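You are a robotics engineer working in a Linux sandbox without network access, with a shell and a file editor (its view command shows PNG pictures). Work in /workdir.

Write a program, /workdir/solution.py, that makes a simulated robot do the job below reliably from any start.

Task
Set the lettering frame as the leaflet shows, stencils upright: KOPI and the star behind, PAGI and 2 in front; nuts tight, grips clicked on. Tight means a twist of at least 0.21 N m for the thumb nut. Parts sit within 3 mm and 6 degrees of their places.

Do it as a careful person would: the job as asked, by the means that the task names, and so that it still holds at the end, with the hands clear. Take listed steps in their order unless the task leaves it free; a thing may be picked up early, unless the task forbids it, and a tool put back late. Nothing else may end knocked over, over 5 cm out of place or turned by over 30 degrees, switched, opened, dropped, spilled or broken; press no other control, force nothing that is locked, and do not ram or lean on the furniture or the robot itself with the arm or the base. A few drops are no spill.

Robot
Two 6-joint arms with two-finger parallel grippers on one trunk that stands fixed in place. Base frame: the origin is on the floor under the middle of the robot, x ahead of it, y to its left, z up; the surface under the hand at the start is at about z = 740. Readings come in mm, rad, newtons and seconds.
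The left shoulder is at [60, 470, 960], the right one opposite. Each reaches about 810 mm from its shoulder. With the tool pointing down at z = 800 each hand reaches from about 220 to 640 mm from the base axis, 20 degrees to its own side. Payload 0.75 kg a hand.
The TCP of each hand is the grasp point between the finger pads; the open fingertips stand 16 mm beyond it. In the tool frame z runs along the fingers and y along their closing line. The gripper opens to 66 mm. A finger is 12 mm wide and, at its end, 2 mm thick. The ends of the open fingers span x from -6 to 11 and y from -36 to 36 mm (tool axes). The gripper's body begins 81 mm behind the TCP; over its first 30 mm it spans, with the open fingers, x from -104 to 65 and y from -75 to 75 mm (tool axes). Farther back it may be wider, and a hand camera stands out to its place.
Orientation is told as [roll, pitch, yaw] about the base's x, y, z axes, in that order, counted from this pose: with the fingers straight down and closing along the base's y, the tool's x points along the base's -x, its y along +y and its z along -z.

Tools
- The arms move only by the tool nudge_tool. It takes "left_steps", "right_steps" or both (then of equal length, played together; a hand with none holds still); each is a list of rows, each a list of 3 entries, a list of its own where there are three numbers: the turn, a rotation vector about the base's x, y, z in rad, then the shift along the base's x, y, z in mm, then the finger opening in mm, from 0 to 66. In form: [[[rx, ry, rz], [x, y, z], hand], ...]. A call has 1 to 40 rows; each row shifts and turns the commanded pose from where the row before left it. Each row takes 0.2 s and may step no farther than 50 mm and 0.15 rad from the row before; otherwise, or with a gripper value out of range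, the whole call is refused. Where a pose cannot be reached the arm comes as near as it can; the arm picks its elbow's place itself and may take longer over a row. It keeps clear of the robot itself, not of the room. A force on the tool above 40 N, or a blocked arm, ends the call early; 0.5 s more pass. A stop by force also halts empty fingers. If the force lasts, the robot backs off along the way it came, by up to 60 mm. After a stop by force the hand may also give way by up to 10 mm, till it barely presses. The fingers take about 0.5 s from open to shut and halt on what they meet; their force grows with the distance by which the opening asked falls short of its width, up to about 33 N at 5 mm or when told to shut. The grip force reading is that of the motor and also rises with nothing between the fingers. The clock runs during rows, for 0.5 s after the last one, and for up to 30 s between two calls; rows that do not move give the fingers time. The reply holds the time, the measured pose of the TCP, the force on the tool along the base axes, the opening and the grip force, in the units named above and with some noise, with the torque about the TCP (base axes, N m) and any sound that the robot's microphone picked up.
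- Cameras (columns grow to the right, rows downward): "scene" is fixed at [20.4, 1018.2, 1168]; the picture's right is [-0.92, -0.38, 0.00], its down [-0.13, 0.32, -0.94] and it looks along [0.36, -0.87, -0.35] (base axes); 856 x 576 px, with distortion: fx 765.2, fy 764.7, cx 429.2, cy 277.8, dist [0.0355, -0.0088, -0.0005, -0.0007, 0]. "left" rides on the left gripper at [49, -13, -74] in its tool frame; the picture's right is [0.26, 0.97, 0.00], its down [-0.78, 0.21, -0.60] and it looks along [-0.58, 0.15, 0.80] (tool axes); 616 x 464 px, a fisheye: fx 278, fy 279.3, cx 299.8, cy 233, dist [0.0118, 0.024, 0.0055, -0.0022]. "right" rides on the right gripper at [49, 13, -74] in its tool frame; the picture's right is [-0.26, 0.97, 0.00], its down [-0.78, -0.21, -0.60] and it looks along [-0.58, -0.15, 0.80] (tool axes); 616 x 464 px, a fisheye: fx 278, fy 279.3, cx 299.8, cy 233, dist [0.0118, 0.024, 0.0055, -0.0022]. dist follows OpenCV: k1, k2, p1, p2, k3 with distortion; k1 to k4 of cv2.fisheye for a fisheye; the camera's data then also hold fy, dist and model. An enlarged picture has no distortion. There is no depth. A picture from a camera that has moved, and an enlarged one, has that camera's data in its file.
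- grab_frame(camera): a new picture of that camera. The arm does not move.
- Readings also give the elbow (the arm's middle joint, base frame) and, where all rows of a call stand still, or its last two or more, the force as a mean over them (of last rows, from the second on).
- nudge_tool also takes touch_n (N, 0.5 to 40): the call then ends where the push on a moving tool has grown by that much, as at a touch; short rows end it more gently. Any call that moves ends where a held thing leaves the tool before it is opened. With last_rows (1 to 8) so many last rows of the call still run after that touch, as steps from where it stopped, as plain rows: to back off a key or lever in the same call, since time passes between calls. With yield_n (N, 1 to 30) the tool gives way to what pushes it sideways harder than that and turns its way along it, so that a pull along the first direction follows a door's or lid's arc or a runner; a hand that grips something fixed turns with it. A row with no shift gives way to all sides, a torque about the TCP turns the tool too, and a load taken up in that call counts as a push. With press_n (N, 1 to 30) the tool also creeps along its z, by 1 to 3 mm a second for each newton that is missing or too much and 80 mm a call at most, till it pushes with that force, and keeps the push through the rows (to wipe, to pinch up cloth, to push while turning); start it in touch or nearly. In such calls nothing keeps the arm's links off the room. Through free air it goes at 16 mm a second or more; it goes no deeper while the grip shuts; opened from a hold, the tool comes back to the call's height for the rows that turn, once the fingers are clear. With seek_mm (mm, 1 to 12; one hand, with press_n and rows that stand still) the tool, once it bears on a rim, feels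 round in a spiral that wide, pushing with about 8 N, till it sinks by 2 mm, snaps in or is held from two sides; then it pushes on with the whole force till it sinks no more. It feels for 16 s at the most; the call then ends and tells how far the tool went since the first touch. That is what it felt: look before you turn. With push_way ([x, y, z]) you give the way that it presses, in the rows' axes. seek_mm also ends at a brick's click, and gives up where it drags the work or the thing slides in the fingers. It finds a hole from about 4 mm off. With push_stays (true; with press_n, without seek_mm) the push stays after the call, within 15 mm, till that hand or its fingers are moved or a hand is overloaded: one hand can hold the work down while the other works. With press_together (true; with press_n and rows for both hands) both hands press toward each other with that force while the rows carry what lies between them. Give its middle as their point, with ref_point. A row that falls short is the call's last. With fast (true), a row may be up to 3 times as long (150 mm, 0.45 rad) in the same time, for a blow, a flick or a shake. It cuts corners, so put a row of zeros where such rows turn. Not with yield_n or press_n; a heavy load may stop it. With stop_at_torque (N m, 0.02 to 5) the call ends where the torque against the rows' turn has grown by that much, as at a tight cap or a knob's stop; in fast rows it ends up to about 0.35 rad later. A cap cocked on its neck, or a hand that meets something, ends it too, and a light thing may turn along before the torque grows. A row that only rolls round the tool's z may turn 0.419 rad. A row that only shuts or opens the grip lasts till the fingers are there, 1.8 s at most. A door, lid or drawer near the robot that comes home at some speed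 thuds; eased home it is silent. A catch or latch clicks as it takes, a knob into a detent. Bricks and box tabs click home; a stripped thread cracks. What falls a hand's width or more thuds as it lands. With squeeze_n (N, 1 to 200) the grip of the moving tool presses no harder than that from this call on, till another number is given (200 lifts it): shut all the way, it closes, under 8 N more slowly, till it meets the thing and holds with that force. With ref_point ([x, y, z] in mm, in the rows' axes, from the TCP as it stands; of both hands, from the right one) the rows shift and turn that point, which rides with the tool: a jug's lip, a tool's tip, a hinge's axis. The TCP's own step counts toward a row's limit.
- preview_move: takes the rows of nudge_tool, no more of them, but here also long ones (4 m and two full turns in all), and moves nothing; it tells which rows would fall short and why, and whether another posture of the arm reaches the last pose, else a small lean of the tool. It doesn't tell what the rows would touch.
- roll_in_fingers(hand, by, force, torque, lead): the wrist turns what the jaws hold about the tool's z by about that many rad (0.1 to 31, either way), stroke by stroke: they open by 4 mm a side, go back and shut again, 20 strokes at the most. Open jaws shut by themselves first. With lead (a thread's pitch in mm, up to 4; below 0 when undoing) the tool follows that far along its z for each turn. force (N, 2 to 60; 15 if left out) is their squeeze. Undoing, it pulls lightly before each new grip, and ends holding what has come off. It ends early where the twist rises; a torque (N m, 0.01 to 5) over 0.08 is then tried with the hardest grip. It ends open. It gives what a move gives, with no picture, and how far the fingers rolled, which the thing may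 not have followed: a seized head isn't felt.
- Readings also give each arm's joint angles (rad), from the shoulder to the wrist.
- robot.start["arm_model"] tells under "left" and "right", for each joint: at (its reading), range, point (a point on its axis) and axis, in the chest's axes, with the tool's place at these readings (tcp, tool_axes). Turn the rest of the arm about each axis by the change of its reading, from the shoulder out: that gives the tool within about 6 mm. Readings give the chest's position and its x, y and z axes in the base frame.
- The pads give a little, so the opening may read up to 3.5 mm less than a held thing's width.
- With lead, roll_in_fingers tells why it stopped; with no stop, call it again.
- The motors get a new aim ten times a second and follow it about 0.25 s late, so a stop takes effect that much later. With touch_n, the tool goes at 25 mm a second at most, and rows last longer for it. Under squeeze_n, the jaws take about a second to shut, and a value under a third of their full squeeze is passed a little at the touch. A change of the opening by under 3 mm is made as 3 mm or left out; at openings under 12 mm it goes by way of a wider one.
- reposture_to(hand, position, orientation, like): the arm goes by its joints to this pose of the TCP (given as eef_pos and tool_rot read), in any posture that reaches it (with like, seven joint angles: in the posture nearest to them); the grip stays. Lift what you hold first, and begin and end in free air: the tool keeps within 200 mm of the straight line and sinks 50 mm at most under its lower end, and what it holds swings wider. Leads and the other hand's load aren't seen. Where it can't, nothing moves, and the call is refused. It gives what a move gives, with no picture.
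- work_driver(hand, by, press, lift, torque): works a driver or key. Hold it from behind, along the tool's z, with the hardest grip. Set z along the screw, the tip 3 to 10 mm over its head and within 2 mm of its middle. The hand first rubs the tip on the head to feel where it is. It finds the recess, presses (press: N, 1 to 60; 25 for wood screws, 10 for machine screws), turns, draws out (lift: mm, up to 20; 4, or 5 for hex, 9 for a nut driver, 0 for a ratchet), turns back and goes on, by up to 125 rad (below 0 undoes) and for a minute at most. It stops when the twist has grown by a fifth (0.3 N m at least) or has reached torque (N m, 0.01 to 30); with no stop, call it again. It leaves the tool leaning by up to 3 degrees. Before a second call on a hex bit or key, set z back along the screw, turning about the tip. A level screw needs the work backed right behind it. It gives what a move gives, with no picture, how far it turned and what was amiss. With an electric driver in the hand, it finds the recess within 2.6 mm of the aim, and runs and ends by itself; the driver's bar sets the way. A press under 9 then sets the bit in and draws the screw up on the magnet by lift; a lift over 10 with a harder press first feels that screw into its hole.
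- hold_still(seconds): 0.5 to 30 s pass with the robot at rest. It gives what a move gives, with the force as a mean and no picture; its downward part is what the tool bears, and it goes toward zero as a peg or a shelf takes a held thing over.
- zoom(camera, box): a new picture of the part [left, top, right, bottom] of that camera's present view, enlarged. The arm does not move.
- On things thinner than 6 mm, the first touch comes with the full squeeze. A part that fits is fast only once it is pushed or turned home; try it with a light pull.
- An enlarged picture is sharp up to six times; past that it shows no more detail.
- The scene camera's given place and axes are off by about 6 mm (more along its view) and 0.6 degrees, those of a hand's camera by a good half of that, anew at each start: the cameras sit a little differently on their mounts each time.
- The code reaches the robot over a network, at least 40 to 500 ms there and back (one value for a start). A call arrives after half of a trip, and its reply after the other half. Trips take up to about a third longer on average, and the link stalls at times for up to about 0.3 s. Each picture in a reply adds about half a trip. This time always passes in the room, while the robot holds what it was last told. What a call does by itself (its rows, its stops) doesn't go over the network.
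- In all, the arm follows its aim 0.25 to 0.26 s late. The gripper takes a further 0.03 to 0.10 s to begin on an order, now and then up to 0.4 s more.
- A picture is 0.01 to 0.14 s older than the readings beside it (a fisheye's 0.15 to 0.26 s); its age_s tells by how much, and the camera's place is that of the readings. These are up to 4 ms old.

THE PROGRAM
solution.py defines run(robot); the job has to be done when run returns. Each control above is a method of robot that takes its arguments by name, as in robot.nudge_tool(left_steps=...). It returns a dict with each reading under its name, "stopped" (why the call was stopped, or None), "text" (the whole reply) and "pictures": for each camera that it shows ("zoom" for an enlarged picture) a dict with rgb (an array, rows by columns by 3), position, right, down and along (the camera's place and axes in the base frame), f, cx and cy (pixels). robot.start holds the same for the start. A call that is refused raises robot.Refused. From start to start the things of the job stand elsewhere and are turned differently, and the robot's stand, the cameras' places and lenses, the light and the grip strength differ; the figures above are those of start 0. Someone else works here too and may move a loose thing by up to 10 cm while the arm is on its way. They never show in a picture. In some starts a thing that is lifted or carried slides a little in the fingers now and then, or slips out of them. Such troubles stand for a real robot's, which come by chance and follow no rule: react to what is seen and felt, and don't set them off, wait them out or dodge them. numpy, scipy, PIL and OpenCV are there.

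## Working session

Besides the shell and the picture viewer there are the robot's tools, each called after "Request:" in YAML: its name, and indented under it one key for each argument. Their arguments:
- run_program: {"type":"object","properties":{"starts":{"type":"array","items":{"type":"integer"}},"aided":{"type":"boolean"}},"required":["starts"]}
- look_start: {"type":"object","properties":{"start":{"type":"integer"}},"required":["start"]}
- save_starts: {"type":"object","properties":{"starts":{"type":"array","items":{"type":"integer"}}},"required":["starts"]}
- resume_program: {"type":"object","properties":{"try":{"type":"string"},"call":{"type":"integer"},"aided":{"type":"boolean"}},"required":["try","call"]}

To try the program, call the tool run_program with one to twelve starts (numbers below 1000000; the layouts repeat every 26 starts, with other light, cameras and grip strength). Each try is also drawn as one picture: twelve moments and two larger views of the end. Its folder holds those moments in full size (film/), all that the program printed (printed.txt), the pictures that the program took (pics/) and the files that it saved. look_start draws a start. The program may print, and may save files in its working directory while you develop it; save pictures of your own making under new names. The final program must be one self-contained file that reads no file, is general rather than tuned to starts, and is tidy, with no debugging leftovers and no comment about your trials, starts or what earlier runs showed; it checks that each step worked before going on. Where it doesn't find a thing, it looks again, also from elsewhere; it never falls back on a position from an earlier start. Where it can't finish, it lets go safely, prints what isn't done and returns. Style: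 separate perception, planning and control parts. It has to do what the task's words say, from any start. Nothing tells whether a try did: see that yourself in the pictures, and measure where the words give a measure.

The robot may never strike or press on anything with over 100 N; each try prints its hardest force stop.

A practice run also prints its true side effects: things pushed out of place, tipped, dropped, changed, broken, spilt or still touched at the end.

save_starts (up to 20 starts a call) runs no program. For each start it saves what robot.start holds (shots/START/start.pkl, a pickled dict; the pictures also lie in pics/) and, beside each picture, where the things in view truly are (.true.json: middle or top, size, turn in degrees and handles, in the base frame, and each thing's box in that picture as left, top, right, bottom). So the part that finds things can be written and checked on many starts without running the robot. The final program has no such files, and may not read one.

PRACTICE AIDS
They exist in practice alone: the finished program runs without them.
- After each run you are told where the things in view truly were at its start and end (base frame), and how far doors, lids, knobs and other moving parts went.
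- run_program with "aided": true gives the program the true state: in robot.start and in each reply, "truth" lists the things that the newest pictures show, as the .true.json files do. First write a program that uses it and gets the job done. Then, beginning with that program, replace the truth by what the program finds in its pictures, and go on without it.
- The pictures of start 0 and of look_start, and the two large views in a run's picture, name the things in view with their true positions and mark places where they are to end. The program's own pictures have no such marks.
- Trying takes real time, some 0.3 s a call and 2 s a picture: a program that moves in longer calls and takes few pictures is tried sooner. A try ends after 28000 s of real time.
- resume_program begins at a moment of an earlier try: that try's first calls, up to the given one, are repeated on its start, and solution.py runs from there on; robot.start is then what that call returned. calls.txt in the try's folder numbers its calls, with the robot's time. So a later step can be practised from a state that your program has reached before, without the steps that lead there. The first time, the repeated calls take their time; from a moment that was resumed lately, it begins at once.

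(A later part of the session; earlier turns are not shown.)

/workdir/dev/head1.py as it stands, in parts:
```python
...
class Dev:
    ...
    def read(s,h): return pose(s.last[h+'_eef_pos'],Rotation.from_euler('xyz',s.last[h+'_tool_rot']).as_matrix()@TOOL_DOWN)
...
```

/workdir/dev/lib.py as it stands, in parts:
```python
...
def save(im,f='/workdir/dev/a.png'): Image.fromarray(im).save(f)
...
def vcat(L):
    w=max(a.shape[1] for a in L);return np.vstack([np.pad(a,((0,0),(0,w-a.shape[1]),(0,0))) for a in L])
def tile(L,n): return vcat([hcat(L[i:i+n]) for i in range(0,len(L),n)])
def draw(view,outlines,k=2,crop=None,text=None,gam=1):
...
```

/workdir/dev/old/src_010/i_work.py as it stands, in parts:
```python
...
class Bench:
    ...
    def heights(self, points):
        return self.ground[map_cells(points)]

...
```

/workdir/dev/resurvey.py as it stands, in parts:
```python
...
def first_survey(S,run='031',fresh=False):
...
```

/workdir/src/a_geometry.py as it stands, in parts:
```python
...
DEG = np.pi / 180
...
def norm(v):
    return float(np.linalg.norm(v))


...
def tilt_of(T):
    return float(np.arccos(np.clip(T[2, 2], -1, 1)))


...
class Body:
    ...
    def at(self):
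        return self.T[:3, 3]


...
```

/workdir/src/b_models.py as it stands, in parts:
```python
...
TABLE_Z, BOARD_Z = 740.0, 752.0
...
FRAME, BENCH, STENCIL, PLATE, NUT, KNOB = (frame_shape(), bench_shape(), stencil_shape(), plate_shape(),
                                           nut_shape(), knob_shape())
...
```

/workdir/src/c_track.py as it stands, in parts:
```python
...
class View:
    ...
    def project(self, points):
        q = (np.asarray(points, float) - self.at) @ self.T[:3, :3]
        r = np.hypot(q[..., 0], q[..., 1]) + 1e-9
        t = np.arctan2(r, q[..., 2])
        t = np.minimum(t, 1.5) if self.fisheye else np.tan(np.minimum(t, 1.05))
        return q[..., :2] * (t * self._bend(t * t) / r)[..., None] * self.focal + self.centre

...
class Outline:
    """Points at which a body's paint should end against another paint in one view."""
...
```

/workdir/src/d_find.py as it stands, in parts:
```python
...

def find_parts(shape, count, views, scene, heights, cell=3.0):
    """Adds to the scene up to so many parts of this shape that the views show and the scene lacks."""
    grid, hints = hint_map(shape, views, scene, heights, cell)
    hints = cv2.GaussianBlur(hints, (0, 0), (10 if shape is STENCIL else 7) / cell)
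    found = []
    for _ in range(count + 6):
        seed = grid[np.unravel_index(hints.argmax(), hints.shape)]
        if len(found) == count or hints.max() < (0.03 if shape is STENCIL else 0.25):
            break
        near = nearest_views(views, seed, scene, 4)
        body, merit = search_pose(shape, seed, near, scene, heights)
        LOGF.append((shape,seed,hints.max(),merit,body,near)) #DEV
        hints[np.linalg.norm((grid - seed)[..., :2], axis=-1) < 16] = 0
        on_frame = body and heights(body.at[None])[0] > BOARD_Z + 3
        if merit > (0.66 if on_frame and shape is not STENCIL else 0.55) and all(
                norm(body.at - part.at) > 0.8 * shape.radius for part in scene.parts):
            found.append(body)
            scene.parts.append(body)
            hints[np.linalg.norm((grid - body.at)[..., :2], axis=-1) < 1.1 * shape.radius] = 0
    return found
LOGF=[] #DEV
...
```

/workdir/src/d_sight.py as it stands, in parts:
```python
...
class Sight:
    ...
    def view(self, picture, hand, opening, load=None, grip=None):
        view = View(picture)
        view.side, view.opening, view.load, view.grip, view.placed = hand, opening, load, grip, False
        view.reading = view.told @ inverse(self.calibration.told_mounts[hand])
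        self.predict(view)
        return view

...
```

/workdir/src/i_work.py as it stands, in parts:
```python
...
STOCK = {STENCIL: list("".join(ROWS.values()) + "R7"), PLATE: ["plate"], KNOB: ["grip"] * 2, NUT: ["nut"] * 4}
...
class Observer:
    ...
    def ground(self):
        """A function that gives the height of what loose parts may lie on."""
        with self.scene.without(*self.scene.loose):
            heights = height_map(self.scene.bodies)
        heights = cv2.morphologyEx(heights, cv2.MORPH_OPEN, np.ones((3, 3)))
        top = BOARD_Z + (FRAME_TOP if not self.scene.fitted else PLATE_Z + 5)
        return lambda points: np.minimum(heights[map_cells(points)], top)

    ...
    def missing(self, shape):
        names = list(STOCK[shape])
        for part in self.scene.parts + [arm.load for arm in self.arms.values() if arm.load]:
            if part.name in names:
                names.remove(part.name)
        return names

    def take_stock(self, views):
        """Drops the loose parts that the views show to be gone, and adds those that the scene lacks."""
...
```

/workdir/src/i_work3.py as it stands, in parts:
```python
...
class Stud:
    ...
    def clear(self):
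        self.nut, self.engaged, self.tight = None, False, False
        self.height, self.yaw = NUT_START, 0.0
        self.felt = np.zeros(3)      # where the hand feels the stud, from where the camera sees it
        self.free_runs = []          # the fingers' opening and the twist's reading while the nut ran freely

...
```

View /workdir/dev/a.png

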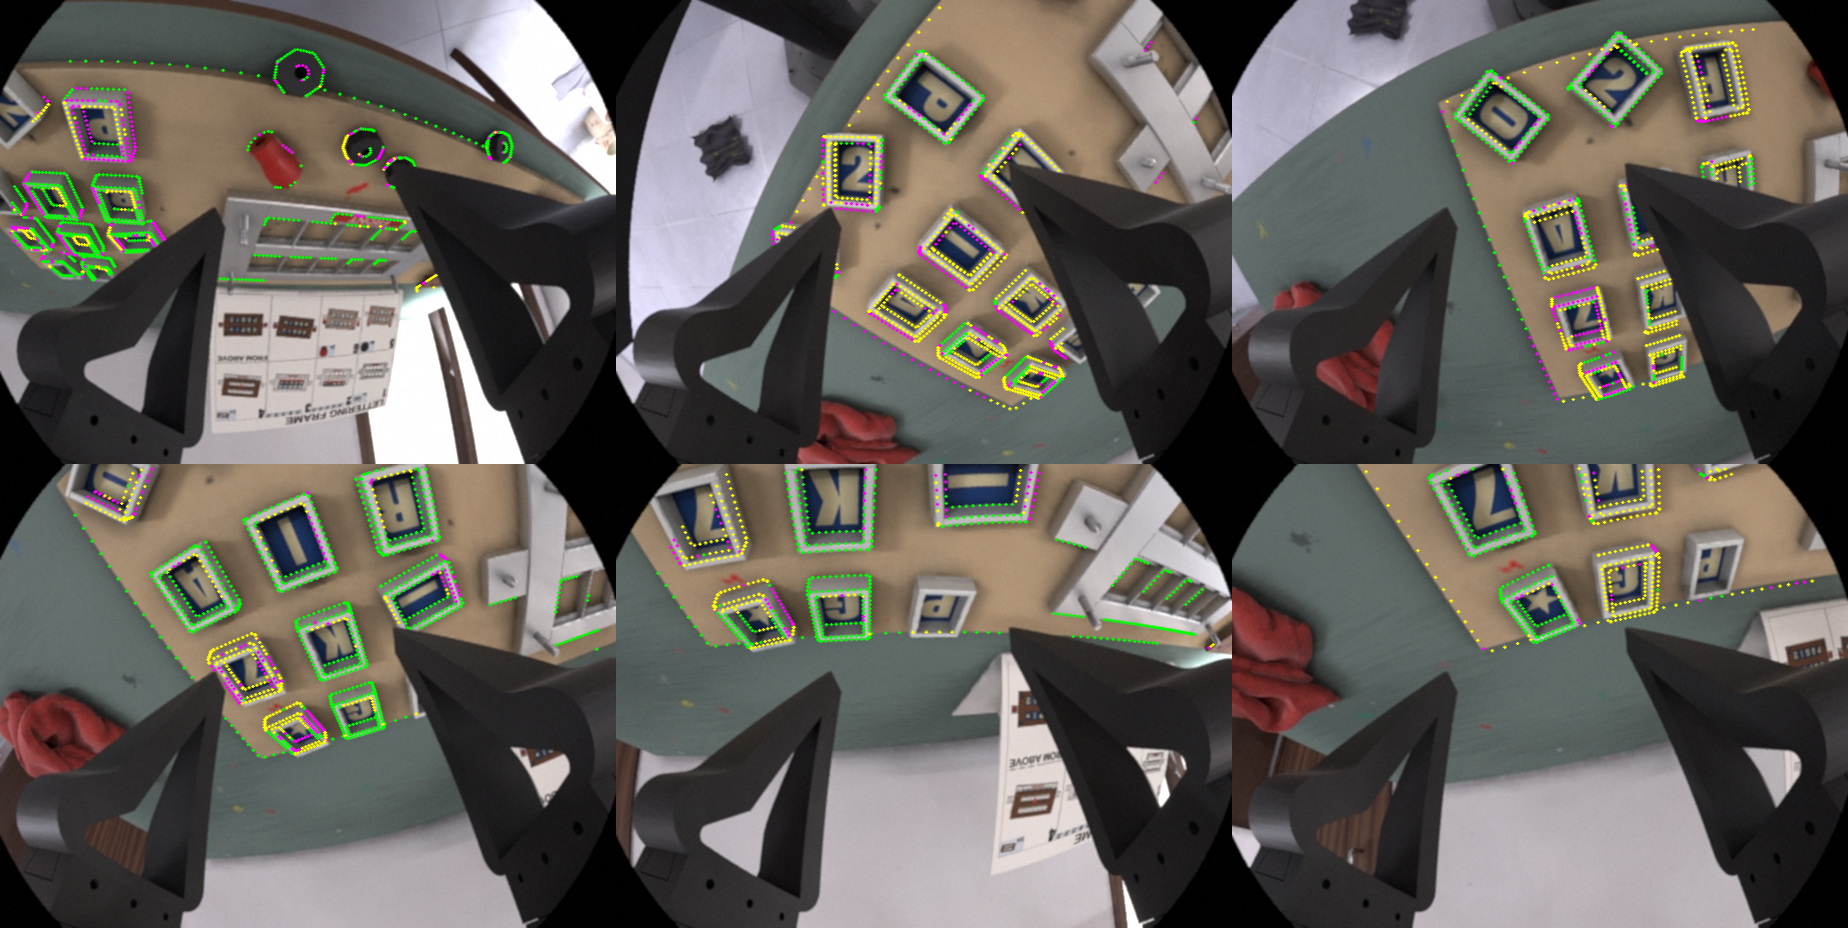

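```bash
cd /workdir; sed -i 's/hints.max() < (0.03 if shape is STENCIL else 0.25)/hints.max() < (0.008 if shape is STENCIL else 0.25)/' src/d_find.py
cat > /tmp/t.py <<'E'
exec(open('/workdir/dev/resurvey.py').read().split("if __name__")[0])
ims=[]
for S in map(int,sys.argv[2:]):
    j,V=first_survey(S);j.take_stock(V);print(S,'missing',sum((j.missing(s) for s in STOCK),[]));LOGF.clear()
    for sh in (NUT,KNOB,STENCIL): find_parts(sh,3,V,j.scene,j.ground())
    for e in LOGF:
        if e[3]>0.5:
            print(S,{STENCIL:'st',NUT:'nut',KNOB:'knob'}[e[0]],e[1].round(),'%.2f %.2f'%e[2:4],e[4].at.round(),int(tilt_of(e[4].T)/DEG),len(e[5]),[len(o) for o in e[4].outlines])
            for o in e[4].outlines[:2]:
                c=o.view.project(e[4].at);ims.append(draw(o.view,[o],3,(c[0]-40,c[1]-40,c[0]+40,c[1]+40),'%d %.2f'%(S,e[3])))
if ims: save(tile(ims,6),sys.argv[1])
E
(python3 /tmp/t.py dev/a.png 46 51 39 36 > /tmp/a.txt 2>&1 &  python3 /tmp/t.py dev/b.png 28 31 33 35 > /tmp/b.txt 2>&1; wait); cat /tmp/a.txt /tmp/b.txt; python3 -c "
exec(open('dev/lib.py').read())
save(vcat([np.array(Image.open(f)) for f in ('dev/a.png','dev/b.png')]))"
```

```text
46 missing []
46 nut [684. -35. 752.] 0.45 0.67 [674. -28. 757.] 135 4 [18, 8, 17, 9]
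46 nut [276. 119. 752.] 0.44 0.76 [278. 106. 753.] 85 2 [24, 15]
46 nut [ 660. -103.  762.] 0.40 0.52 [ 651. -102.  767.] 129 4 [30, 18, 30, 19]
46 nut [281. 134. 752.] 0.34 0.67 [277. 126. 753.] 85 2 [15, 16]
46 st [ 479. -201.  755.] 0.10 0.71 [ 463. -198.  757.] 0 2 [112, 109]
46 st [ 483. -185.  755.] 0.06 0.72 [ 463. -198.  757.] 0 2 [112, 109]
46 st [ 474. -216.  755.] 0.05 0.71 [ 463. -198.  757.] 0 2 [113, 109]
46 st [ 466. -190.  755.] 0.04 0.71 [ 463. -198.  757.] 0 2 [112, 109]
46 st [ 494. -205.  755.] 0.03 0.68 [ 463. -198.  756.] 0 2 [28, 52]
46 st [ 461. -205.  755.] 0.02 0.71 [ 463. -198.  757.] 0 2 [111, 109]
46 st [ 490. -221.  755.] 0.02 0.71 [ 463. -198.  757.] 0 2 [113, 109]
46 st [ 470. -174.  755.] 0.02 0.71 [ 463. -198.  757.] 0 2 [113, 109]
46 st [ 499. -190.  755.] 0.01 0.71 [ 463. -198.  757.] 0 2 [112, 108]
51 missing []
51 nut [ 656. -178.  762.] 0.45 0.68 [ 649. -174.  766.] 43 4 [21, 23, 23, 20]
51 nut [ 278. -163.  752.] 0.42 0.53 [ 273. -164.  753.] 87 1 [7]
39 missing []
39 st [ 557. -208.  755.] 0.04 0.71 [ 560. -187.  759.] 1 4 [77, 97, 124, 111]
39 st [632. -52. 755.] 0.04 0.66 [632. -33. 759.] 0 4 [146, 124, 112, 65]
39 st [ 572. -202.  755.] 0.02 0.71 [ 560. -187.  759.] 1 4 [77, 97, 124, 111]
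39 st [ 542. -202.  755.] 0.02 0.61 [ 560. -189.  759.] 1 4 [78, 94, 90, 54]
39 st [617. -46. 755.] 0.01 0.71 [634. -32. 757.] 1 4 [1, 0, 17, 20]
39 st [ 545. -220.  755.] 0.01 0.71 [ 560. -187.  759.] 1 4 [87, 116, 145, 126]
39 st [ 569. -220.  755.] 0.01 0.72 [ 559. -187.  760.] 1 4 [88, 122, 145, 113]
39 st [638. -37. 755.] 0.01 0.71 [634. -32. 757.] 1 4 [1, 0, 17, 20]
39 st [647. -58. 755.] 0.01 0.66 [632. -33. 759.] 0 4 [146, 124, 112, 65]
36 missing []
36 nut [ 614. -103.  762.] 0.47 0.60 [604. -97. 762.] 50 4 [20, 15, 12, 27]
36 nut [254. 155. 752.] 0.43 0.71 [253. 154. 754.] 87 2 [24, 19]
36 nut [257. 173. 752.] 0.35 0.63 [253. 179. 754.] 87 2 [16, 19]
36 nut [263. -37. 752.] 0.34 0.75 [258. -27. 754.] 112 1 [18]
28 missing []
28 nut [203.  44. 752.] 0.68 0.56 [204.  37. 756.] 138 1 [20]
28 nut [563. -85. 762.] 0.48 0.51 [552. -83. 764.] 164 4 [32, 25, 23, 23]
28 nut [209.  86. 752.] 0.35 0.80 [211.  82. 758.] 108 2 [24, 24]
31 missing []
31 st [ 455. -196.  755.] 0.18 0.77 [ 456. -201.  757.] 0 3 [77, 52, 76]
31 st [ 440. -202.  755.] 0.13 0.69 [ 454. -201.  758.] 0 3 [60, 113, 89]
31 st [ 470. -190.  755.] 0.10 0.77 [ 456. -201.  757.] 0 3 [77, 52, 76]
31 st [ 443. -184.  755.] 0.09 0.77 [ 456. -201.  757.] 0 3 [77, 52, 76]
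31 st [ 467. -208.  755.] 0.07 0.69 [ 454. -201.  758.] 0 3 [60, 89, 113]
31 st [ 452. -214.  755.] 0.06 0.69 [ 454. -201.  758.] 0 3 [60, 113, 89]
31 st [ 458. -178.  755.] 0.06 0.77 [ 456. -201.  757.] 0 3 [77, 52, 76]
31 st [ 434. -217.  755.] 0.05 0.69 [ 454. -201.  758.] 0 3 [60, 113, 89]
31 st [ 428. -190.  755.] 0.05 0.72 [ 456. -201.  759.] 0 3 [93, 51, 83]
33 missing []
33 nut [299.  -7. 752.] 0.48 0.57 [301. -17. 753.] 43 1 [21]
33 nut [ 699. -303.  762.] 0.39 0.53 [ 693. -305.  760.] 176 4 [18, 6, 18, 4]
35 missing []
35 nut [275. -37. 752.] 0.54 0.79 [281. -24. 756.] 114 2 [14, 15]
35 nut [272.   8. 752.] 0.47 0.55 [272.   3. 751.] 159 3 [16, 10, 8]
35 nut [275.  26. 752.] 0.44 0.52 [273.  28. 752.] 156 2 [17, 9]
35 nut [278. 131. 752.] 0.37 0.71 [280. 124. 750.] 71 3 [14, 0, 16]
```

View /workdir/dev/a.png

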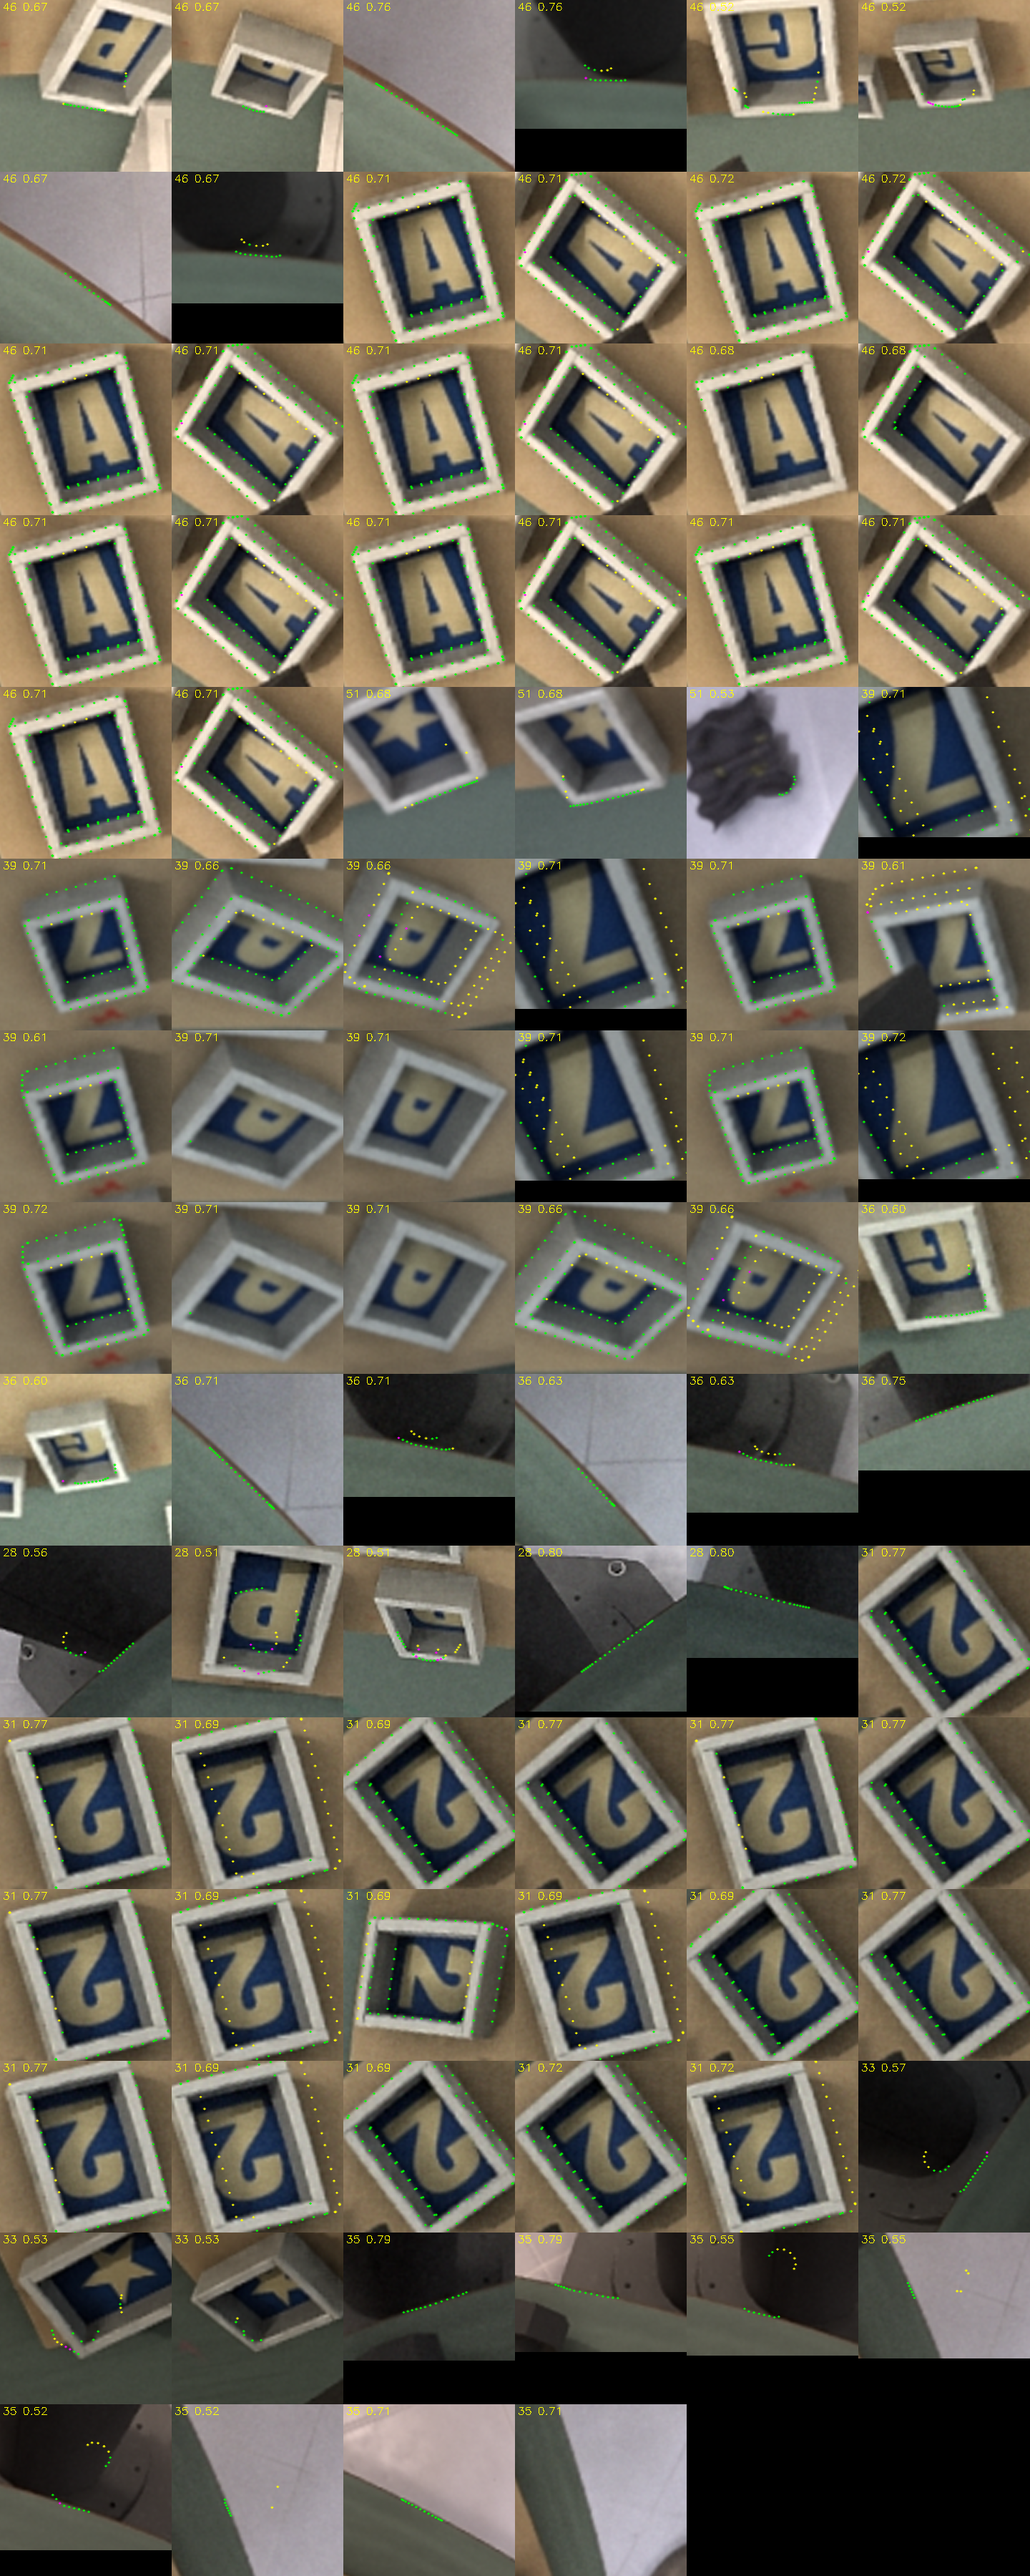

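```bash
cd /workdir; python3 - <<'E'
p='src/d_find.py';s=open(p).read()
s=s.replace('''def find_parts(shape''','''def stands_out(body, views, scene):
    """Whether a body is apart from the known parts, and a view shows more of its outline than one side."""
    outlines = [Outline(view, body, scene.bodies) for view in views]
    return (any(len(o) > 20 and norm(o.normals.mean(0)) < 0.55 for o in outlines)
            and all(norm(body.at - part.at) > 0.8 * body.shape.radius for part in scene.parts))


def find_parts(shape''',1)
old=s[s.index("        on_frame = body and heights"):s.index("            found.append(body)")]
s=s.replace(old,'''        on_frame = body and heights(body.at[None])[0] > BOARD_Z + 3
        if merit > (0.68 if on_frame and shape is not STENCIL else 0.56) and stands_out(body, near, scene):
''')
open(p,'w').write(s)
E
cat > /tmp/t.py <<'E'
exec(open('/workdir/dev/resurvey.py').read().split("if __name__")[0])
for S in map(int,sys.argv[1:]):
    j,V=first_survey(S);j.take_stock(V);print(S,'missing',sum((j.missing(s) for s in STOCK),[]),'sided',np.array([min([norm(o.normals.mean(0)) for o in e[4].outlines if len(o)>20]+[1]) for e in LOGF if e[0] in (NUT,KNOB) and e[4] in j.scene.parts]),'tilts',[int(tilt_of(p.T)/DEG) for p in j.scene.parts if p.shape is STENCIL]);LOGF.clear()
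    F=[p for sh in (NUT,KNOB) for p in find_parts(sh,3,V,j.scene,j.ground())]
    for e in LOGF:
        if e[3]>0.5: print('  ',e[4] in F,'%.2f %.2f'%e[2:4],e[4].at.round(),[(len(o),round(norm(o.normals.mean(0)),2)) for o in e[4].outlines if len(o)])
    LOGF.clear()
import resource;print(resource.getrusage(resource.RUSAGE_SELF).ru_maxrss//1024,'MB')
E
(python3 /tmp/t.py 46 51 39 36 > /tmp/a.txt 2>&1 &  python3 /tmp/t.py 28 31 33 35 > /tmp/b.txt 2>&1; wait); cat /tmp/a.txt /tmp/b.txt
```

```text
46 missing [] sided [0.06 0.07 0.07 0.42 0.06 0.16] tilts [0, 0, 0, 0, 0, 0, 0, 0, 0, 0, 0, 0]
   True 0.45 0.67 [674. -28. 757.] [(18, 0.71), (8, 0.96), (17, 0.7), (9, 0.96)]
   False 0.44 0.76 [278. 106. 753.] [(24, 1.0), (15, 0.93)]
   False 0.40 0.52 [ 651. -102.  767.] [(30, 0.72), (18, 0.85), (30, 0.61), (19, 0.83)]
51 missing [] sided [0.07 0.12 0.18 0.04 0.13 0.06] tilts [0, 1, 0, 0, 0, 1, 0, 0, 2, 0, 0, 0]
   False 0.45 0.68 [ 649. -174.  766.] [(21, 0.73), (23, 0.77), (23, 0.77), (20, 0.9)]
   False 0.42 0.53 [ 273. -164.  753.] [(7, 0.65)]
39 missing [] sided [0.08 0.05 0.17 0.07 0.2  0.03] tilts [0, 0, 1, 1, 1, 1, 2, 1, 0, 0, 0, 0]
36 missing [] sided [0.06 0.25 0.64 0.11 0.52 0.14] tilts [1, 0, 0, 0, 0, 1, 0, 0, 0, 0, 0, 0]
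   False 0.47 0.60 [604. -97. 762.] [(20, 0.72), (15, 0.77), (12, 0.95), (27, 0.65)]
   False 0.43 0.71 [253. 154. 754.] [(24, 1.0), (19, 0.94)]
   False 0.35 0.73 [253. 180. 754.] [(24, 1.0), (19, 0.94)]
   False 0.34 0.75 [258. -27. 754.] [(18, 1.0)]
   True 0.34 0.56 [609. -92. 766.] [(24, 0.6), (27, 0.81), (21, 0.8), (10, 1.0)]
780 MB
28 missing ['grip'] sided [0.2  0.05 0.18 0.17 0.19] tilts [0, 0, 0, 0, 0, 0, 0, 0, 0, 0, 0, 0]
   False 0.68 0.56 [204.  37. 756.] [(20, 0.65)]
   False 0.48 0.51 [552. -83. 764.] [(32, 0.31), (25, 0.65), (23, 0.44), (23, 0.52)]
   False 0.42 0.54 [203.  15. 752.] [(12, 0.47)]
   False 0.75 0.76 [223. 402. 754.] [(13, 0.63), (3, 1.0), (6, 0.85)]
   False 0.70 0.76 [223. 401. 755.] [(6, 0.4), (9, 0.5), (6, 0.85)]
   False 0.36 0.52 [220. 414. 758.] [(14, 0.63), (7, 0.84), (9, 0.8)]
   False 0.34 0.79 [223. 402. 754.] [(7, 0.29), (14, 0.65), (6, 0.85)]
31 missing [] sided [0.13 0.34 0.09 0.05 0.03 0.16] tilts [0, 0, 1, 0, 0, 0, 0, 1, 0, 0, 0, 1]
33 missing ['grip'] sided [0.33 0.06 0.18 0.12 0.03] tilts [0, 0, 0, 0, 0, 1, 0, 0, 0, 0, 0, 0]
   False 0.48 0.57 [301. -17. 753.] [(21, 0.63)]
   False 0.86 0.81 [298. 202. 759.] [(16, 0.7), (2, 1.0), (5, 0.78), (10, 0.85)]
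   False 0.50 0.62 [295. 208. 754.] [(16, 0.74), (10, 0.64), (7, 0.7)]
   False 0.49 0.65 [291. 204. 752.] [(7, 0.86), (12, 0.74), (7, 0.99), (7, 0.78)]
   False 0.48 0.78 [298. 203. 760.] [(6, 0.8), (13, 0.7), (3, 0.89)]
   False 0.29 0.82 [298. 202. 760.] [(2, 1.0), (10, 0.86), (14, 0.63), (5, 0.79)]
35 missing [] sided [0.09 0.14 0.18 0.04 0.06 0.18] tilts [0, 0, 0, 1, 0, 0, 0, 1, 0, 0, 0, 0]
   False 0.54 0.79 [281. -24. 756.] [(14, 0.99), (15, 0.99)]
   False 0.47 0.55 [272.   3. 751.] [(16, 0.23), (10, 0.51), (8, 0.94)]
   False 0.44 0.52 [273.  28. 752.] [(17, 0.31), (9, 0.75)]
   False 0.37 0.71 [280. 124. 750.] [(14, 1.0), (16, 1.0)]
   False 0.37 0.84 [281. -24. 755.] [(18, 1.0), (24, 1.0)]
795 MB
```

```bash
cd /workdir; awk '/CHECKPOINT s5/{f=1} f' runs/031_start39/said.txt | cut -c1-150 | head -120
```

```text
CHECKPOINT s5 t 857.7
pick nut [422.7 266.9 761.3] left 27.5 [-139  -27    2] skew 0 cost 4.6 last True t 857.7
  seen 0.82 [0.2 0.7 0.1] view 121
  miss [-0.6  1.  -0.9] opening 26.9 grip force 32.8
  grip 0.66 [ 0.3  0.3 -0.6] [0.5 2.5 0.3] view 122 True 0.93 141
  post 0.77 [-0.8 -0.6 -0. ]
  tap [-0.  -5.5] [ 0.7 -5.7 10.1] [ 3.7 -6.6  0.5] [ 4.2 -5.8 11.9]
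  tap [0. 0.] [-2.   0.4  9.1] [-0.3 -0.4 -3.5] [-2.5  2.8  5. ]
  FELL SHORT [-0.3 -1.2  7.5  0.  -0.1 13. ]
  nut turned [ 0.9  0.2 -0.1] [ 5.7 -3.1  3.4] felt [-1.8 -0.3  1.4]
swing left 35 45
  stroke  30  15 w28.3 h47.09 miss [1.1 0.6 0.1] felt [-1.7 -0.3] F [-17.   10.6  10.3] Mz 0.05 t 901.4
  stroke  -0  45 w27.0 h46.94 miss [ 2.5 -1.2  0.7] felt [-1.6 -0.7] F [-11.8   6.6   6.9] Mz 0.07 t 909.2
  stroke   0  46 w26.9 h46.78 miss [ 1.   0.8 -0.1] felt [-1.2 -0.6] F [-19.2  11.8   9.3] Mz 0.06 t 917.0
  stroke   0  45 w26.9 h46.63 miss [ 1.3  0.  -0.1] felt [-0.9 -0.5] F [-12.9   8.4   8.2] Mz 0.02 t 927.3
  stroke  -1  45 w26.9 h46.47 miss [1.6 0.8 0.5] felt [-0.4 -0.8] F [-15.5   8.7   8.7] Mz 0.06 t 939.4
  stroke  -0  45 w26.9 h46.31 miss [ 1.5  0.6 -0.1] felt [ 0.1 -0.8] F [-14.8   8.    7.7] Mz 0.03 t 947.3
  stroke  -0  46 w26.9 h46.16 miss [ 1.9  0.9 -0.6] felt [ 0.8 -1. ] F [-15.4   9.    8.9] Mz 0.05 t 956.2
  stroke  -0  45 w26.9 h46.00 miss [1.7 0.  0.8] felt [ 1.3 -0.9] F [-15.    9.4   8.2] Mz 0.04 t 964.1
  stroke  -0  45 w26.9 h45.84 miss [ 2.4  0.7 -0.2] felt [ 1.9 -1.4] F [-13.8   8.9   7.3] Mz 0.04 t 972.0
  stroke  -0  45 w26.7 h45.69 miss [1.1 1.2 0.3] felt [ 2.6 -1.3] F [-13.6   8.3   6.5] Mz 0.08 t 985.1
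  stroke  -1  46 w26.7 h45.53 miss [1.5 1.3 1.4] felt [ 3.3 -1.5] F [-13.8   9.5   7.7] Mz 0.02 t 993.1
  stroke  -0  45 w26.7 h45.37 miss [1.8 1.4 1.1] felt [ 4.  -1.4] F [-16.6  11.8   9.4] Mz 0.01 t 1001.1
  stroke  -0  45 w26.7 h45.22 miss [3.4 1.7 1. ] felt [ 4. -2.] F [-14.5   8.5   7.2] Mz 0.05 t 1009.9
  stroke  -0  45 w26.7 h45.06 miss [4.4 2.7 0.6] felt [ 4.  -2.6] F [-14.9   9.8   7.3] Mz 0.06 t 1017.8
  stroke  -1  45 w26.7 h44.91 miss [3.8 3.5 0.8] felt [ 4.  -2.7] F [-10.    5.6   4.4] Mz 0.03 t 1030.3
  SURPRISE [-0.  -0.9 -1.8  0.1  0.5 -0.3]
  stroke  -1  46 w26.7 h44.75 miss [4.  4.9 0.8] felt [ 4.  -3.3] F [-18.2  12.1   9.3] Mz 0.01 t 1039.2
  stroke   0  44 w26.7 h44.59 miss [ 4.4  3.8 -0.2] felt [ 4.  -3.6] F [-15.6  10.6   9.1] Mz 0.05 t 1046.2
  stroke  -0  46 w26.7 h44.44 miss [4.1 4.5 0.3] felt [ 4.  -3.8] F [-17.8  11.7  10.3] Mz 0.03 t 1053.8
  stroke  -0  45 w26.7 h44.28 miss [ 4.4  4.5 -0.2] felt [ 4. -4.] F [-15.1  10.7   8.9] Mz 0.04 t 1064.0
  stroke  -1  46 w26.7 h44.13 miss [7.2 5.7 1. ] felt [ 4. -4.] F [-13.    8.6   8.5] Mz 0.05 t 1071.8
  stroke  -0  45 w26.6 h43.97 miss [7.1 6.7 0.2] felt [ 4. -4.] F [-12.9   9.7   7.3] Mz 0.11 t 1079.8
TROUBLE set_nut the fingers did not close on the nut t 1087.7
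  [124] left NOT PLACED 0.15 52 2 [-0.1  0.  -0.1] [-0.1  0.1  0. ]
  nut seen [73.  77.8 78.8 22.2 77.8 76.3] [-2.4  1.   1.  -0.2 -0.8 -9.2] view 126 slide [  5.3 -19.3  10.3]
swing left 40 45
  stroke  34  12 w26.9 h43.93 miss [-0.5 -2.1  0.1] felt [ 3.6 -4. ] F [-15.6   8.    8.5] Mz 0.09 t 1104.6
  stroke   0  45 w26.9 h43.77 miss [-0.2 -4.2  1.1] felt [ 2.  -2.5] F [-18.    9.5   9. ] Mz 0.09 t 1112.2
  stroke   0  45 w27.0 h43.62 miss [-0.7 -3.3  0.1] felt [ 0.7 -1.9] F [-13.7   8.    7. ] Mz 0.08 t 1123.4
  stroke   0  45 w26.9 h43.46 miss [-0.1 -2.3  1.4] felt [-0.2 -1.8] F [-17.3  10.2   9.9] Mz 0.06 t 1131.2
  stroke   0  44 w26.9 h43.31 miss [-0.1 -2.1  0.4] felt [-0.9 -1.9] F [-13.9   8.    7.3] Mz 0.06 t 1140.0
  stroke   0  45 w26.9 h43.15 miss [ 1.5 -1.3  1.4] felt [-1.3 -2.6] F [-16.2  10.1   6.9] Mz 0.07 t 1150.2
  stroke  -0  45 w26.9 h42.99 miss [ 1.5 -0.2  0.9] felt [-1.1 -2.9] F [-15.7   9.7   8.4] Mz 0.07 t 1157.7
  stroke  -0  46 w26.7 h42.84 miss [2.5 0.7 0.1] felt [-0.8 -3.5] F [-15.7   9.7   8.8] Mz 0.03 t 1165.2
  stroke  -0  45 w26.7 h42.68 miss [1.7 1.3 0.5] felt [ 0.1 -3.5] F [-14.8   9.7   8.1] Mz 0.03 t 1173.0
  stroke  -0  45 w26.7 h42.53 miss [2.4 1.  0.9] felt [ 0.9 -4. ] F [-16.8  10.3   9.1] Mz 0.05 t 1181.0
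  stroke  -0  45 w26.7 h42.37 miss [2.6 1.  0.9] felt [ 1.9 -4. ] F [-13.2   7.    6.7] Mz 0.08 t 1189.4
  stroke  -1  45 w26.7 h42.21 miss [1.8 1.3 0.8] felt [ 2.8 -4. ] F [-16.5  10.3   9. ] Mz 0.05 t 1197.4
  stroke  -0  45 w26.7 h42.06 miss [1.9 1.4 0.3] felt [ 3.6 -4. ] F [-14.6   8.2   6.9] Mz 0.09 t 1205.7
  stroke  -0  45 w26.7 h41.90 miss [2.6 1.1 1.4] felt [ 4. -4.] F [-12.    7.9   7.2] Mz 0.07 t 1213.6
  stroke  -1  45 w26.7 h41.75 miss [2.5 1.  1.2] felt [ 4. -4.] F [-10.6   5.    5.4] Mz 0.09 t 1224.8
  stroke  -1  46 w26.7 h41.59 miss [3.5 2.6 1.1] felt [ 4. -4.] F [-15.5   8.9   7.9] Mz 0.08 t 1233.3
  stroke  -0  45 w26.7 h41.43 miss [4.1 3.2 1.5] felt [ 4. -4.] F [-12.2   7.5   7. ] Mz 0.09 t 1241.2
  stroke  -1  46 w26.7 h41.28 miss [5.1 3.3 0.9] felt [ 4. -4.] F [-12.3   8.    5.3] Mz 0.13 t 1249.0
  stroke  -0  45 w26.7 h41.12 miss [4.6 4.  1.5] felt [ 4. -4.] F [-15.8  10.1   8.5] Mz 0.07 t 1257.0
  stroke  -0  45 w26.7 h40.96 miss [4.8 4.3 1.8] felt [ 4. -4.] F [-16.8  10.8   8.2] Mz 0.06 t 1265.0
  stroke   0  45 w26.6 h40.81 miss [5.3 4.4 0.8] felt [ 4. -4.] F [-13.9   8.6   7.7] Mz 0.03 t 1273.8
  stroke   0  44 w26.6 h40.65 miss [6.4 5.8 1.1] felt [ 4. -4.] F [-15.3   9.6   7.1] Mz 0.06 t 1281.8
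TROUBLE set_nut the fingers did not close on the nut t 1291.2
  [130] left NOT PLACED 0.56 44 1 [ 0. -0.  0.] [-0. -0.  0.]
  nut seen [72.5 84.1 72.2 83.6 18.1 23.2] [-0.7 -0.3  0.4 -0.3 -0.6 20. ] view 131 slide [ 12.6 -35.3  15.7]
swing left 50 45
  stroke  39   6 w28.8 h40.63 miss [ 0.3 -0.6  0. ] felt [ 4.  -3.9] F [-17.8   9.6   8.2] Mz 0.04 t 1311.5
  stroke   0  46 w28.5 h40.47 miss [ 2.2 -3.8  1.7] felt [ 3.  -2.8] F [-15.8   8.7   9.9] Mz 0.11 t 1325.5
  stroke   0  45 w28.6 h40.32 miss [ 0.5 -1.5 -1.6] felt [ 2.4 -2.3] F [-15.3   6.9   7.5] Mz 0.09 t 1341.0
  stroke   1  34 w28.5 h40.20 miss [ 2.6 -0.4 -0.3] felt [ 2.3 -2.9] F [-15.    7.3   8.6] Mz 0.08 t 1351.5
  nut seen [80.7 83.4 81.4 74.6 17.5 18.8] [-1.1 -0.1  0.4 -0.5 -0.7 13.5] view 134 slide [ 15.  -40.3  17.7]
pick nut [359.8  67.4 759.6] left 27.5 [49 -5  0] skew 0 cost 3.0 last True t 1357.4
  seen 0.74 [ 1.7 -0.8  0.2] view 135
  miss [ 0.5  0.2 -0.3] opening 26.7 grip force 32.8
  grip 0.7 [ 0.7  0.2 -1.9] [ 0.2 -5.   0.6] view 136 True 0.88 159
  post 0.79 [-1.4 -1.6 -0. ]
  tap [-1.8  5.2] [-2.3  4.6  9.8] [-1.3  4.9  0.7] [-3.5  2.8 22.6]
  tap [0. 0.] [-0.8 -0.4 11. ] [-0.1 -0.2 -3.3] [-1.1  0.3 15.5]
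  nut turned [-0.   0.2 -0.1] [-9.6  5.7 11.9] felt [-1.2 -2.3  2.4]
swing left 0 180
  stroke  12 168 w26.7 h46.56 miss [ 0.4 -0.   0.9] felt [-0.8 -2.1] F [-4.9  2.4 12.6] Mz 0.01 t 1405.4
  stroke  -0 180 w26.7 h45.93 miss [0.1 0.4 0.4] felt [-0.4 -1.8] F [-7.5  4.6  9.2] Mz 0.00 t 1421.7
  stroke  -0 180 w26.7 h45.31 miss [-0.1  0.5 -1.1] felt [-0.5 -1.8] F [-4.6  2.   8.6] Mz 0.05 t 1438.2
  stroke  -1 180 w26.7 h44.69 miss [ 0.3 -0.4 -0.6] felt [-0.5 -1.9] F [-5.4  2.3  9.3] Mz 0.01 t 1453.6
  stroke  -0 180 w26.7 h44.06 miss [ 0.4 -0.4  0.7] felt [-0.6 -1.9] F [-6.3  3.1  7.5] Mz 0.08 t 1471.7
  stroke  -0 181 w26.7 h43.43 miss [ 1.  -1.3 -2.1] felt [-0.6 -2.2] F [-0.7  0.3  6.4] Mz 0.01 t 1487.4
  stroke  -0 180 w26.7 h42.81 miss [ 0.6 -0.5 -1.7] felt [-0.7 -2.2] F [-2.2  2.4  8.8] Mz -0.01 t 1504.0
  stroke   0 180 w26.7 h42.18 miss [ 0.3 -0.2  0.3] felt [-1.1 -2.5] F [-10.1   4.6  13.1] Mz 0.03 t 1524.0
  stroke   0 179 w26.9 h41.56 miss [-0.   0.1  0.3] felt [-1.  -2.4] F [-5.3  3.7 10.1] Mz 0.02 t 1539.4
  stroke  -0 180 w26.7 h40.93 miss [ 0.8 -0.9  0.1] felt [-1.2 -2.7] F [-3.9  1.6 10. ] Mz 0.07 t 1555.2
  stroke  -0 180 w26.7 h40.31 miss [ 0.5 -0.6 -2.3] felt [-1.6 -2.8] F [-3.3  1.8  4.7] Mz 0.04 t 1571.9
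  stroke   0  31 w26.9 h40.20 miss [ 0.2 -0.3  1.4] felt [-1.6 -2.9] F [-9.6  4.9 12.1] Mz 0.00 t 1582.8
  nut seen [81.6 47.3 81.3 46.4 14.3 29.2] [-1.6 -0.2  2.  -0.1 -0.5  0. ] view 138 slide [ 13.3 -44.   18.7]
pick nut [ 308.9 -246.5  748.5] right 27.5 [39 -3 -2] skew 0 cost 7.3 last False t 1589.6
  seen 0.07 [0. 0. 0.] view 139
TROUBLE set_nut the part is not where it was t 1598.2
  [142] right NOT PLACED 0.64 28 3 [-0.4 -0.1 -0.4] [-0.   0.1  0.1]
  found [('nut', [495, -45, 767], 138)] of ['nut']
pick nut [341.  184.7 754.5] left 27.5 [-7 32  3] skew 0 cost 8.7 last False t 1614.6
  seen 0.79 [0.2 0.6 0.4] view 143
  miss [ 0.7 -0.6 -0.1] opening 26.9 grip force 33.1
  grip 0.81 [0.1 0.  0.8] [-0.  1. -0.] view 144 True 0.8 145 [-0.1 -0.1  0.1]
  place [402.  199.  762.5] [-150  -39    0] hover miss [-0.6 -0.6  0.5] end miss [-0.1 -0.9 -0.4] [-5.5  5.3  9.2]
TROUBLE set_nut the part did not stay where it was put t 1640.8
  gone grip [380.7 410.4 767.2] 0.21
  found [('grip', [387, 411, 765], 83)] of ['grip']
  found [('nut', [346, 229, 751], 9)] of ['nut']
pick nut [345.7 229.1 751.1] left 27.5 [3 2 1] skew 0 cost 3.0 last True t 1653.6
  seen 0.64 [-1.8 -0.1 -0.3] view 149
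  miss [-1.   0.4 -1.7] opening 26.9 grip force 33.2
  grip 0.79 [-0.7  0.1  0.8] [ 0.5  7.4 -0.7] view 150 True 0.85 106
  post 0.84 [-0.6 -1.  -0. ]
  tap [-5.2 -1.7] [-4.7 -1.4  8.8] [-3.6 -1.5  0.1] [-3.3  1.2 16.4]
  tap [0. 0.] [-0.7 -0.6  9.6] [ 0.1 -0.3 -3.6] [ 0.8 -0.6 11.8]
  nut turned [-0.1 -0.  -0.2] [-17.8   4.6   9.5] felt [-1.  -1.2  2. ]
swing left 0 180
  stroke  26 154 w26.7 h46.61 miss [ 0.8 -0.6 -1.8] felt [-1.2 -0.9] F [0.4 0.4 5.6] Mz 0.07 t 1694.7
  stroke  -0 180 w26.7 h45.99 miss [ 0.7 -0.5 -0.4] felt [-1.2 -0.9] F [-4.8  0.8  5.7] Mz 0.07 t 1711.0
  stroke  -0 180 w26.7 h45.36 miss [ 0.7 -0.5 -0.5] felt [-1.  -0.9] F [-5.4  2.8  5.5] Mz 0.06 t 1727.5
  stroke  -1 180 w26.7 h44.74 miss [0.3 0.2 0.2] felt [-0.5 -1. ] F [-3.1  0.8 12.1] Mz 0.04 t 1745.9
  stroke  -0 180 w26.9 h44.11 miss [0.3 0.2 1.1] felt [-0.5 -1. ] F [-3.1  1.1 11.6] Mz 0.02 t 1764.3
  stroke  -0 180 w26.7 h43.49 miss [-0.2  0.9  0.4] felt [-0.1 -1. ] F [-8.3  2.   7.6] Mz 0.07 t 1782.5
  stroke  -0 180 w26.7 h42.86 miss [-0.2  0.4  0.6] felt [ 0.2 -1. ] F [-7.1  2.9  5. ] Mz 0.08 t 1813.4
```

```bash
cd /workdir; for s in 28 35 36 51; do awk '/CHECKPOINT s6/{f=1} f' runs/031_start$s/said.txt | grep -E "swing|TIGHTENED" | awk '/swing/{printf "%s %s/%s:",$2,$3,$4} /TIGHT/{printf " %s by %s sl%s | ",$2,$4,$6}'; echo; done;  awk '/CHECKPOINT s6/{f=1} f' runs/031_start36/said.txt | cut -c1-110 | head -64
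```

```text
left 30/90: 0.35 by 120 sl1 | left 0/180: 0.42 by 141 sl1 | left 0/180: 0.36 by 130 sl1 | left 0/180: 0.35 by 111 sl1 | left 30/90: 0.34 by 0 sl1 | left 0/180: 0.32 by 10 sl1 | left 0/180: 0.33 by 1 sl1 | left 0/180: 0.34 by 2 sl1 | 
right 30/90:right 30/90:right 30/90: 0.37 by 154 sl1 | left 0/180: 0.33 by 84 sl1 | left 5/180: 0.43 by 230 sl2 | right 0/180: 0.37 by 61 sl1 | right 30/90: 0.34 by 4 sl2 | left 0/180: 0.35 by 10 sl1 | left 5/180: 0.42 by 1 sl1 | right 0/180: 0.38 by 6 sl1 | 
left 35/90: 0.38 by 162 sl2 | left 0/180: 0.32 by 100 sl1 | left 0/180: 0.34 by 0 sl1 | left 15/135: 0.33 by 137 sl1 | left 35/90: 0.40 by 2 sl1 | left 0/180: 0.36 by 53 sl1 | left 0/180: 0.32 by 0 sl1 | left 15/135: 0.34 by 1 sl1 | left 35/90: 0.49 by 2 sl1 | left 0/180: 0.33 by 5 sl1 | left 0/180: 0.33 by 5 sl1 | left 15/135: 0.45 by 2 sl1 | 
left 40/45: 0.31 by 36 sl4 | left 0/180: 0.34 by 142 sl1 | left 5/180: 0.32 by 133 sl1 | left 25/90: 0.33 by 126 sl1 | left 45/45: 0.37 by 0 sl1 | left 0/180: 0.34 by 6 sl1 | left 10/135: 0.34 by 2 sl1 | left 25/90: 0.32 by 2 sl1 | 
CHECKPOINT s6 t 1706.6
swing left 35 90
    25 h40.19 tw -0.01 w26.6 [ 0.1 -0.5 -0.1] 
    39 h40.14 tw -0.08 w26.6 [-0.4 -1.9 -0.3] 
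    53 h40.09 tw -0.02 w26.6 [-1.  -3.5 -0.3] 
    67 h40.04 tw 0.01 w26.6 [-1.9 -4.9 -0.2] 
    81 h39.99 tw 0.06 w26.6 [-3.  -5.7 -0.1] 
    95 h39.95 tw 0.04 w26.6 [-5.  -5.9 -0.8] gave
  SURPRISE [ -2.9   2.  -15.5   0.4   0.8   0.2]
     9 h39.93 tw 0.03 w26.6 [-0.  -0.3 -0.3] 
    23 h39.88 tw -0.02 w26.6 [ 0.4 -0.5 -0.3] 
    37 h39.84 tw 0.02 w26.6 [ 0.7 -1.  -0.3] 
    51 h39.79 tw 0.12 w26.6 [ 0.7 -1.6 -0.2] 
    55 h39.78 tw -0.03 w26.6 [ 0.9 -1.9 -0.4] 
    69 h39.73 tw 0.18 w27.0 [ 0.7 -2.6 -0.5] 
    73 h39.72 tw 0.20 w27.0 [ 0.6 -2.8 -0.5] 
    77 h39.70 tw 0.11 w27.0 [ 0.4 -3.2 -0.4] 
    81 h39.69 tw 0.06 w27.0 [ 0.4 -3.5 -0.5] 
    85 h39.67 tw 0.15 w27.0 [-0.1 -3.6 -0.5] 
    89 h39.66 tw 0.13 w27.0 [-0.1 -3.8 -0.5] 
    93 h39.64 tw 0.17 w27.0 [-0.4 -3.9 -1. ] 
     7 h39.64 tw 0.27 w27.4 [ 0.5 -0.2 -0.4] 
    11 h39.64 tw 0.28 w28.1 [ 1.3 -0.  -0.6] 
    15 h39.64 tw 0.29 w28.4 [ 2.1 -0.4 -0.8] 
    19 h39.64 tw 0.38 w28.4 [ 2.8 -0.9 -0.7] 
  TIGHTENED 0.38 by 162 slips 2 t 1939.6
  nut seen [83.7 54.7 83.7 52.7 16.8 20.8] [-0.4  0.1  0.8 -0.8 -0.6  1.7] view 103 slide [  4.3 -15.8   5.6]
swing left 0 180
    11 h40.19 tw 0.04 w27.0 [0.3 0.2 0.1] 
    15 h40.17 tw -0.03 w27.0 [0.4 0.5 0.3] 
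    19 h40.16 tw -0.02 w27.0 [0.4 0.4 0.3] 
    23 h40.15 tw 0.01 w27.0 [ 0.6  0.4 -0.1] 
    27 h40.13 tw 0.02 w27.0 [ 0.7  0.3 -0. ] 
    31 h40.12 tw 0.07 w27.0 [ 0.7  0.2 -0.1] 
    35 h40.11 tw 0.07 w26.6 [0.6 0.2 0.1] 
    49 h40.06 tw 0.18 w26.6 [ 0.9  0.4 -0.3] 
    53 h40.04 tw 0.05 w26.6 [ 1.   0.4 -0.2] 
    67 h39.99 tw 0.11 w26.6 [ 1.1  0.1 -0.5] 
    81 h39.95 tw 0.27 w26.6 [ 1.3  0.2 -0.6] 
    85 h39.93 tw 0.14 w26.6 [ 1.3  0.2 -0.6] 
    89 h39.92 tw 0.19 w26.6 [ 1.3  0.1 -0.7] 
    93 h39.91 tw 0.25 w26.6 [ 1.5  0.  -0.6] 
    97 h39.89 tw 0.27 w26.6 [ 1.6  0.1 -0.8] 
   101 h39.88 tw 0.24 w26.6 [ 1.5  0.1 -0.7] 
   105 h39.87 tw 0.23 w26.6 [ 1.7 -0.1 -0.7] 
   109 h39.85 tw 0.32 w26.6 [ 1.5 -0.2 -0.8] 
  TIGHTENED 0.32 by 100 slips 1 t 2009.8
  nut seen [85.7 48.3 85.3 50.  83.8 20.2] [-1.   0.1  1.9 -0.3 -0.3  1.4] view 105 slide [  4.3 -16.4   5.7]
swing left 0 180
    18 h40.20 tw -0.06 w28.4 [-0.1 -0.1  0. ] 
    22 h40.20 tw -0.03 w28.4 [-0.2 -0.1 -0.2] 
    26 h40.20 tw 0.00 w28.4 [-0.3 -0.1 -0.2] 
    30 h40.20 tw -0.02 w28.4 [-0.3 -0.3 -0.2] 
    34 h40.20 tw -0.06 w28.4 [-0.6 -0.4 -0.2] 
    38 h40.20 tw -0.05 w28.4 [-0.9 -0.5 -0.3] 
    42 h40.20 tw -0.03 w28.4 [-0.9 -0.5 -0.4] 
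    46 h40.20 tw -0.02 w28.4 [-1.  -0.4 -0.5] 
    50 h40.20 tw 0.01 w28.4 [-1.  -0.4 -0.7] 
    54 h40.20 tw -0.02 w28.4 [-1.2 -0.3 -0.7] 
    58 h40.20 tw -0.02 w28.4 [-1.3 -0.3 -0.6] 
    62 h40.20 tw 0.02 w28.4 [-1.4 -0.3 -0.6] 
    66 h40.20 tw 0.10 w28.4 [-1.6 -0.4 -0.6] 
    70 h40.20 tw 0.12 w28.4 [-1.6 -0.3 -0.8] 
    74 h40.20 tw 0.18 w28.4 [-1.7 -0.4 -0.7] 
```

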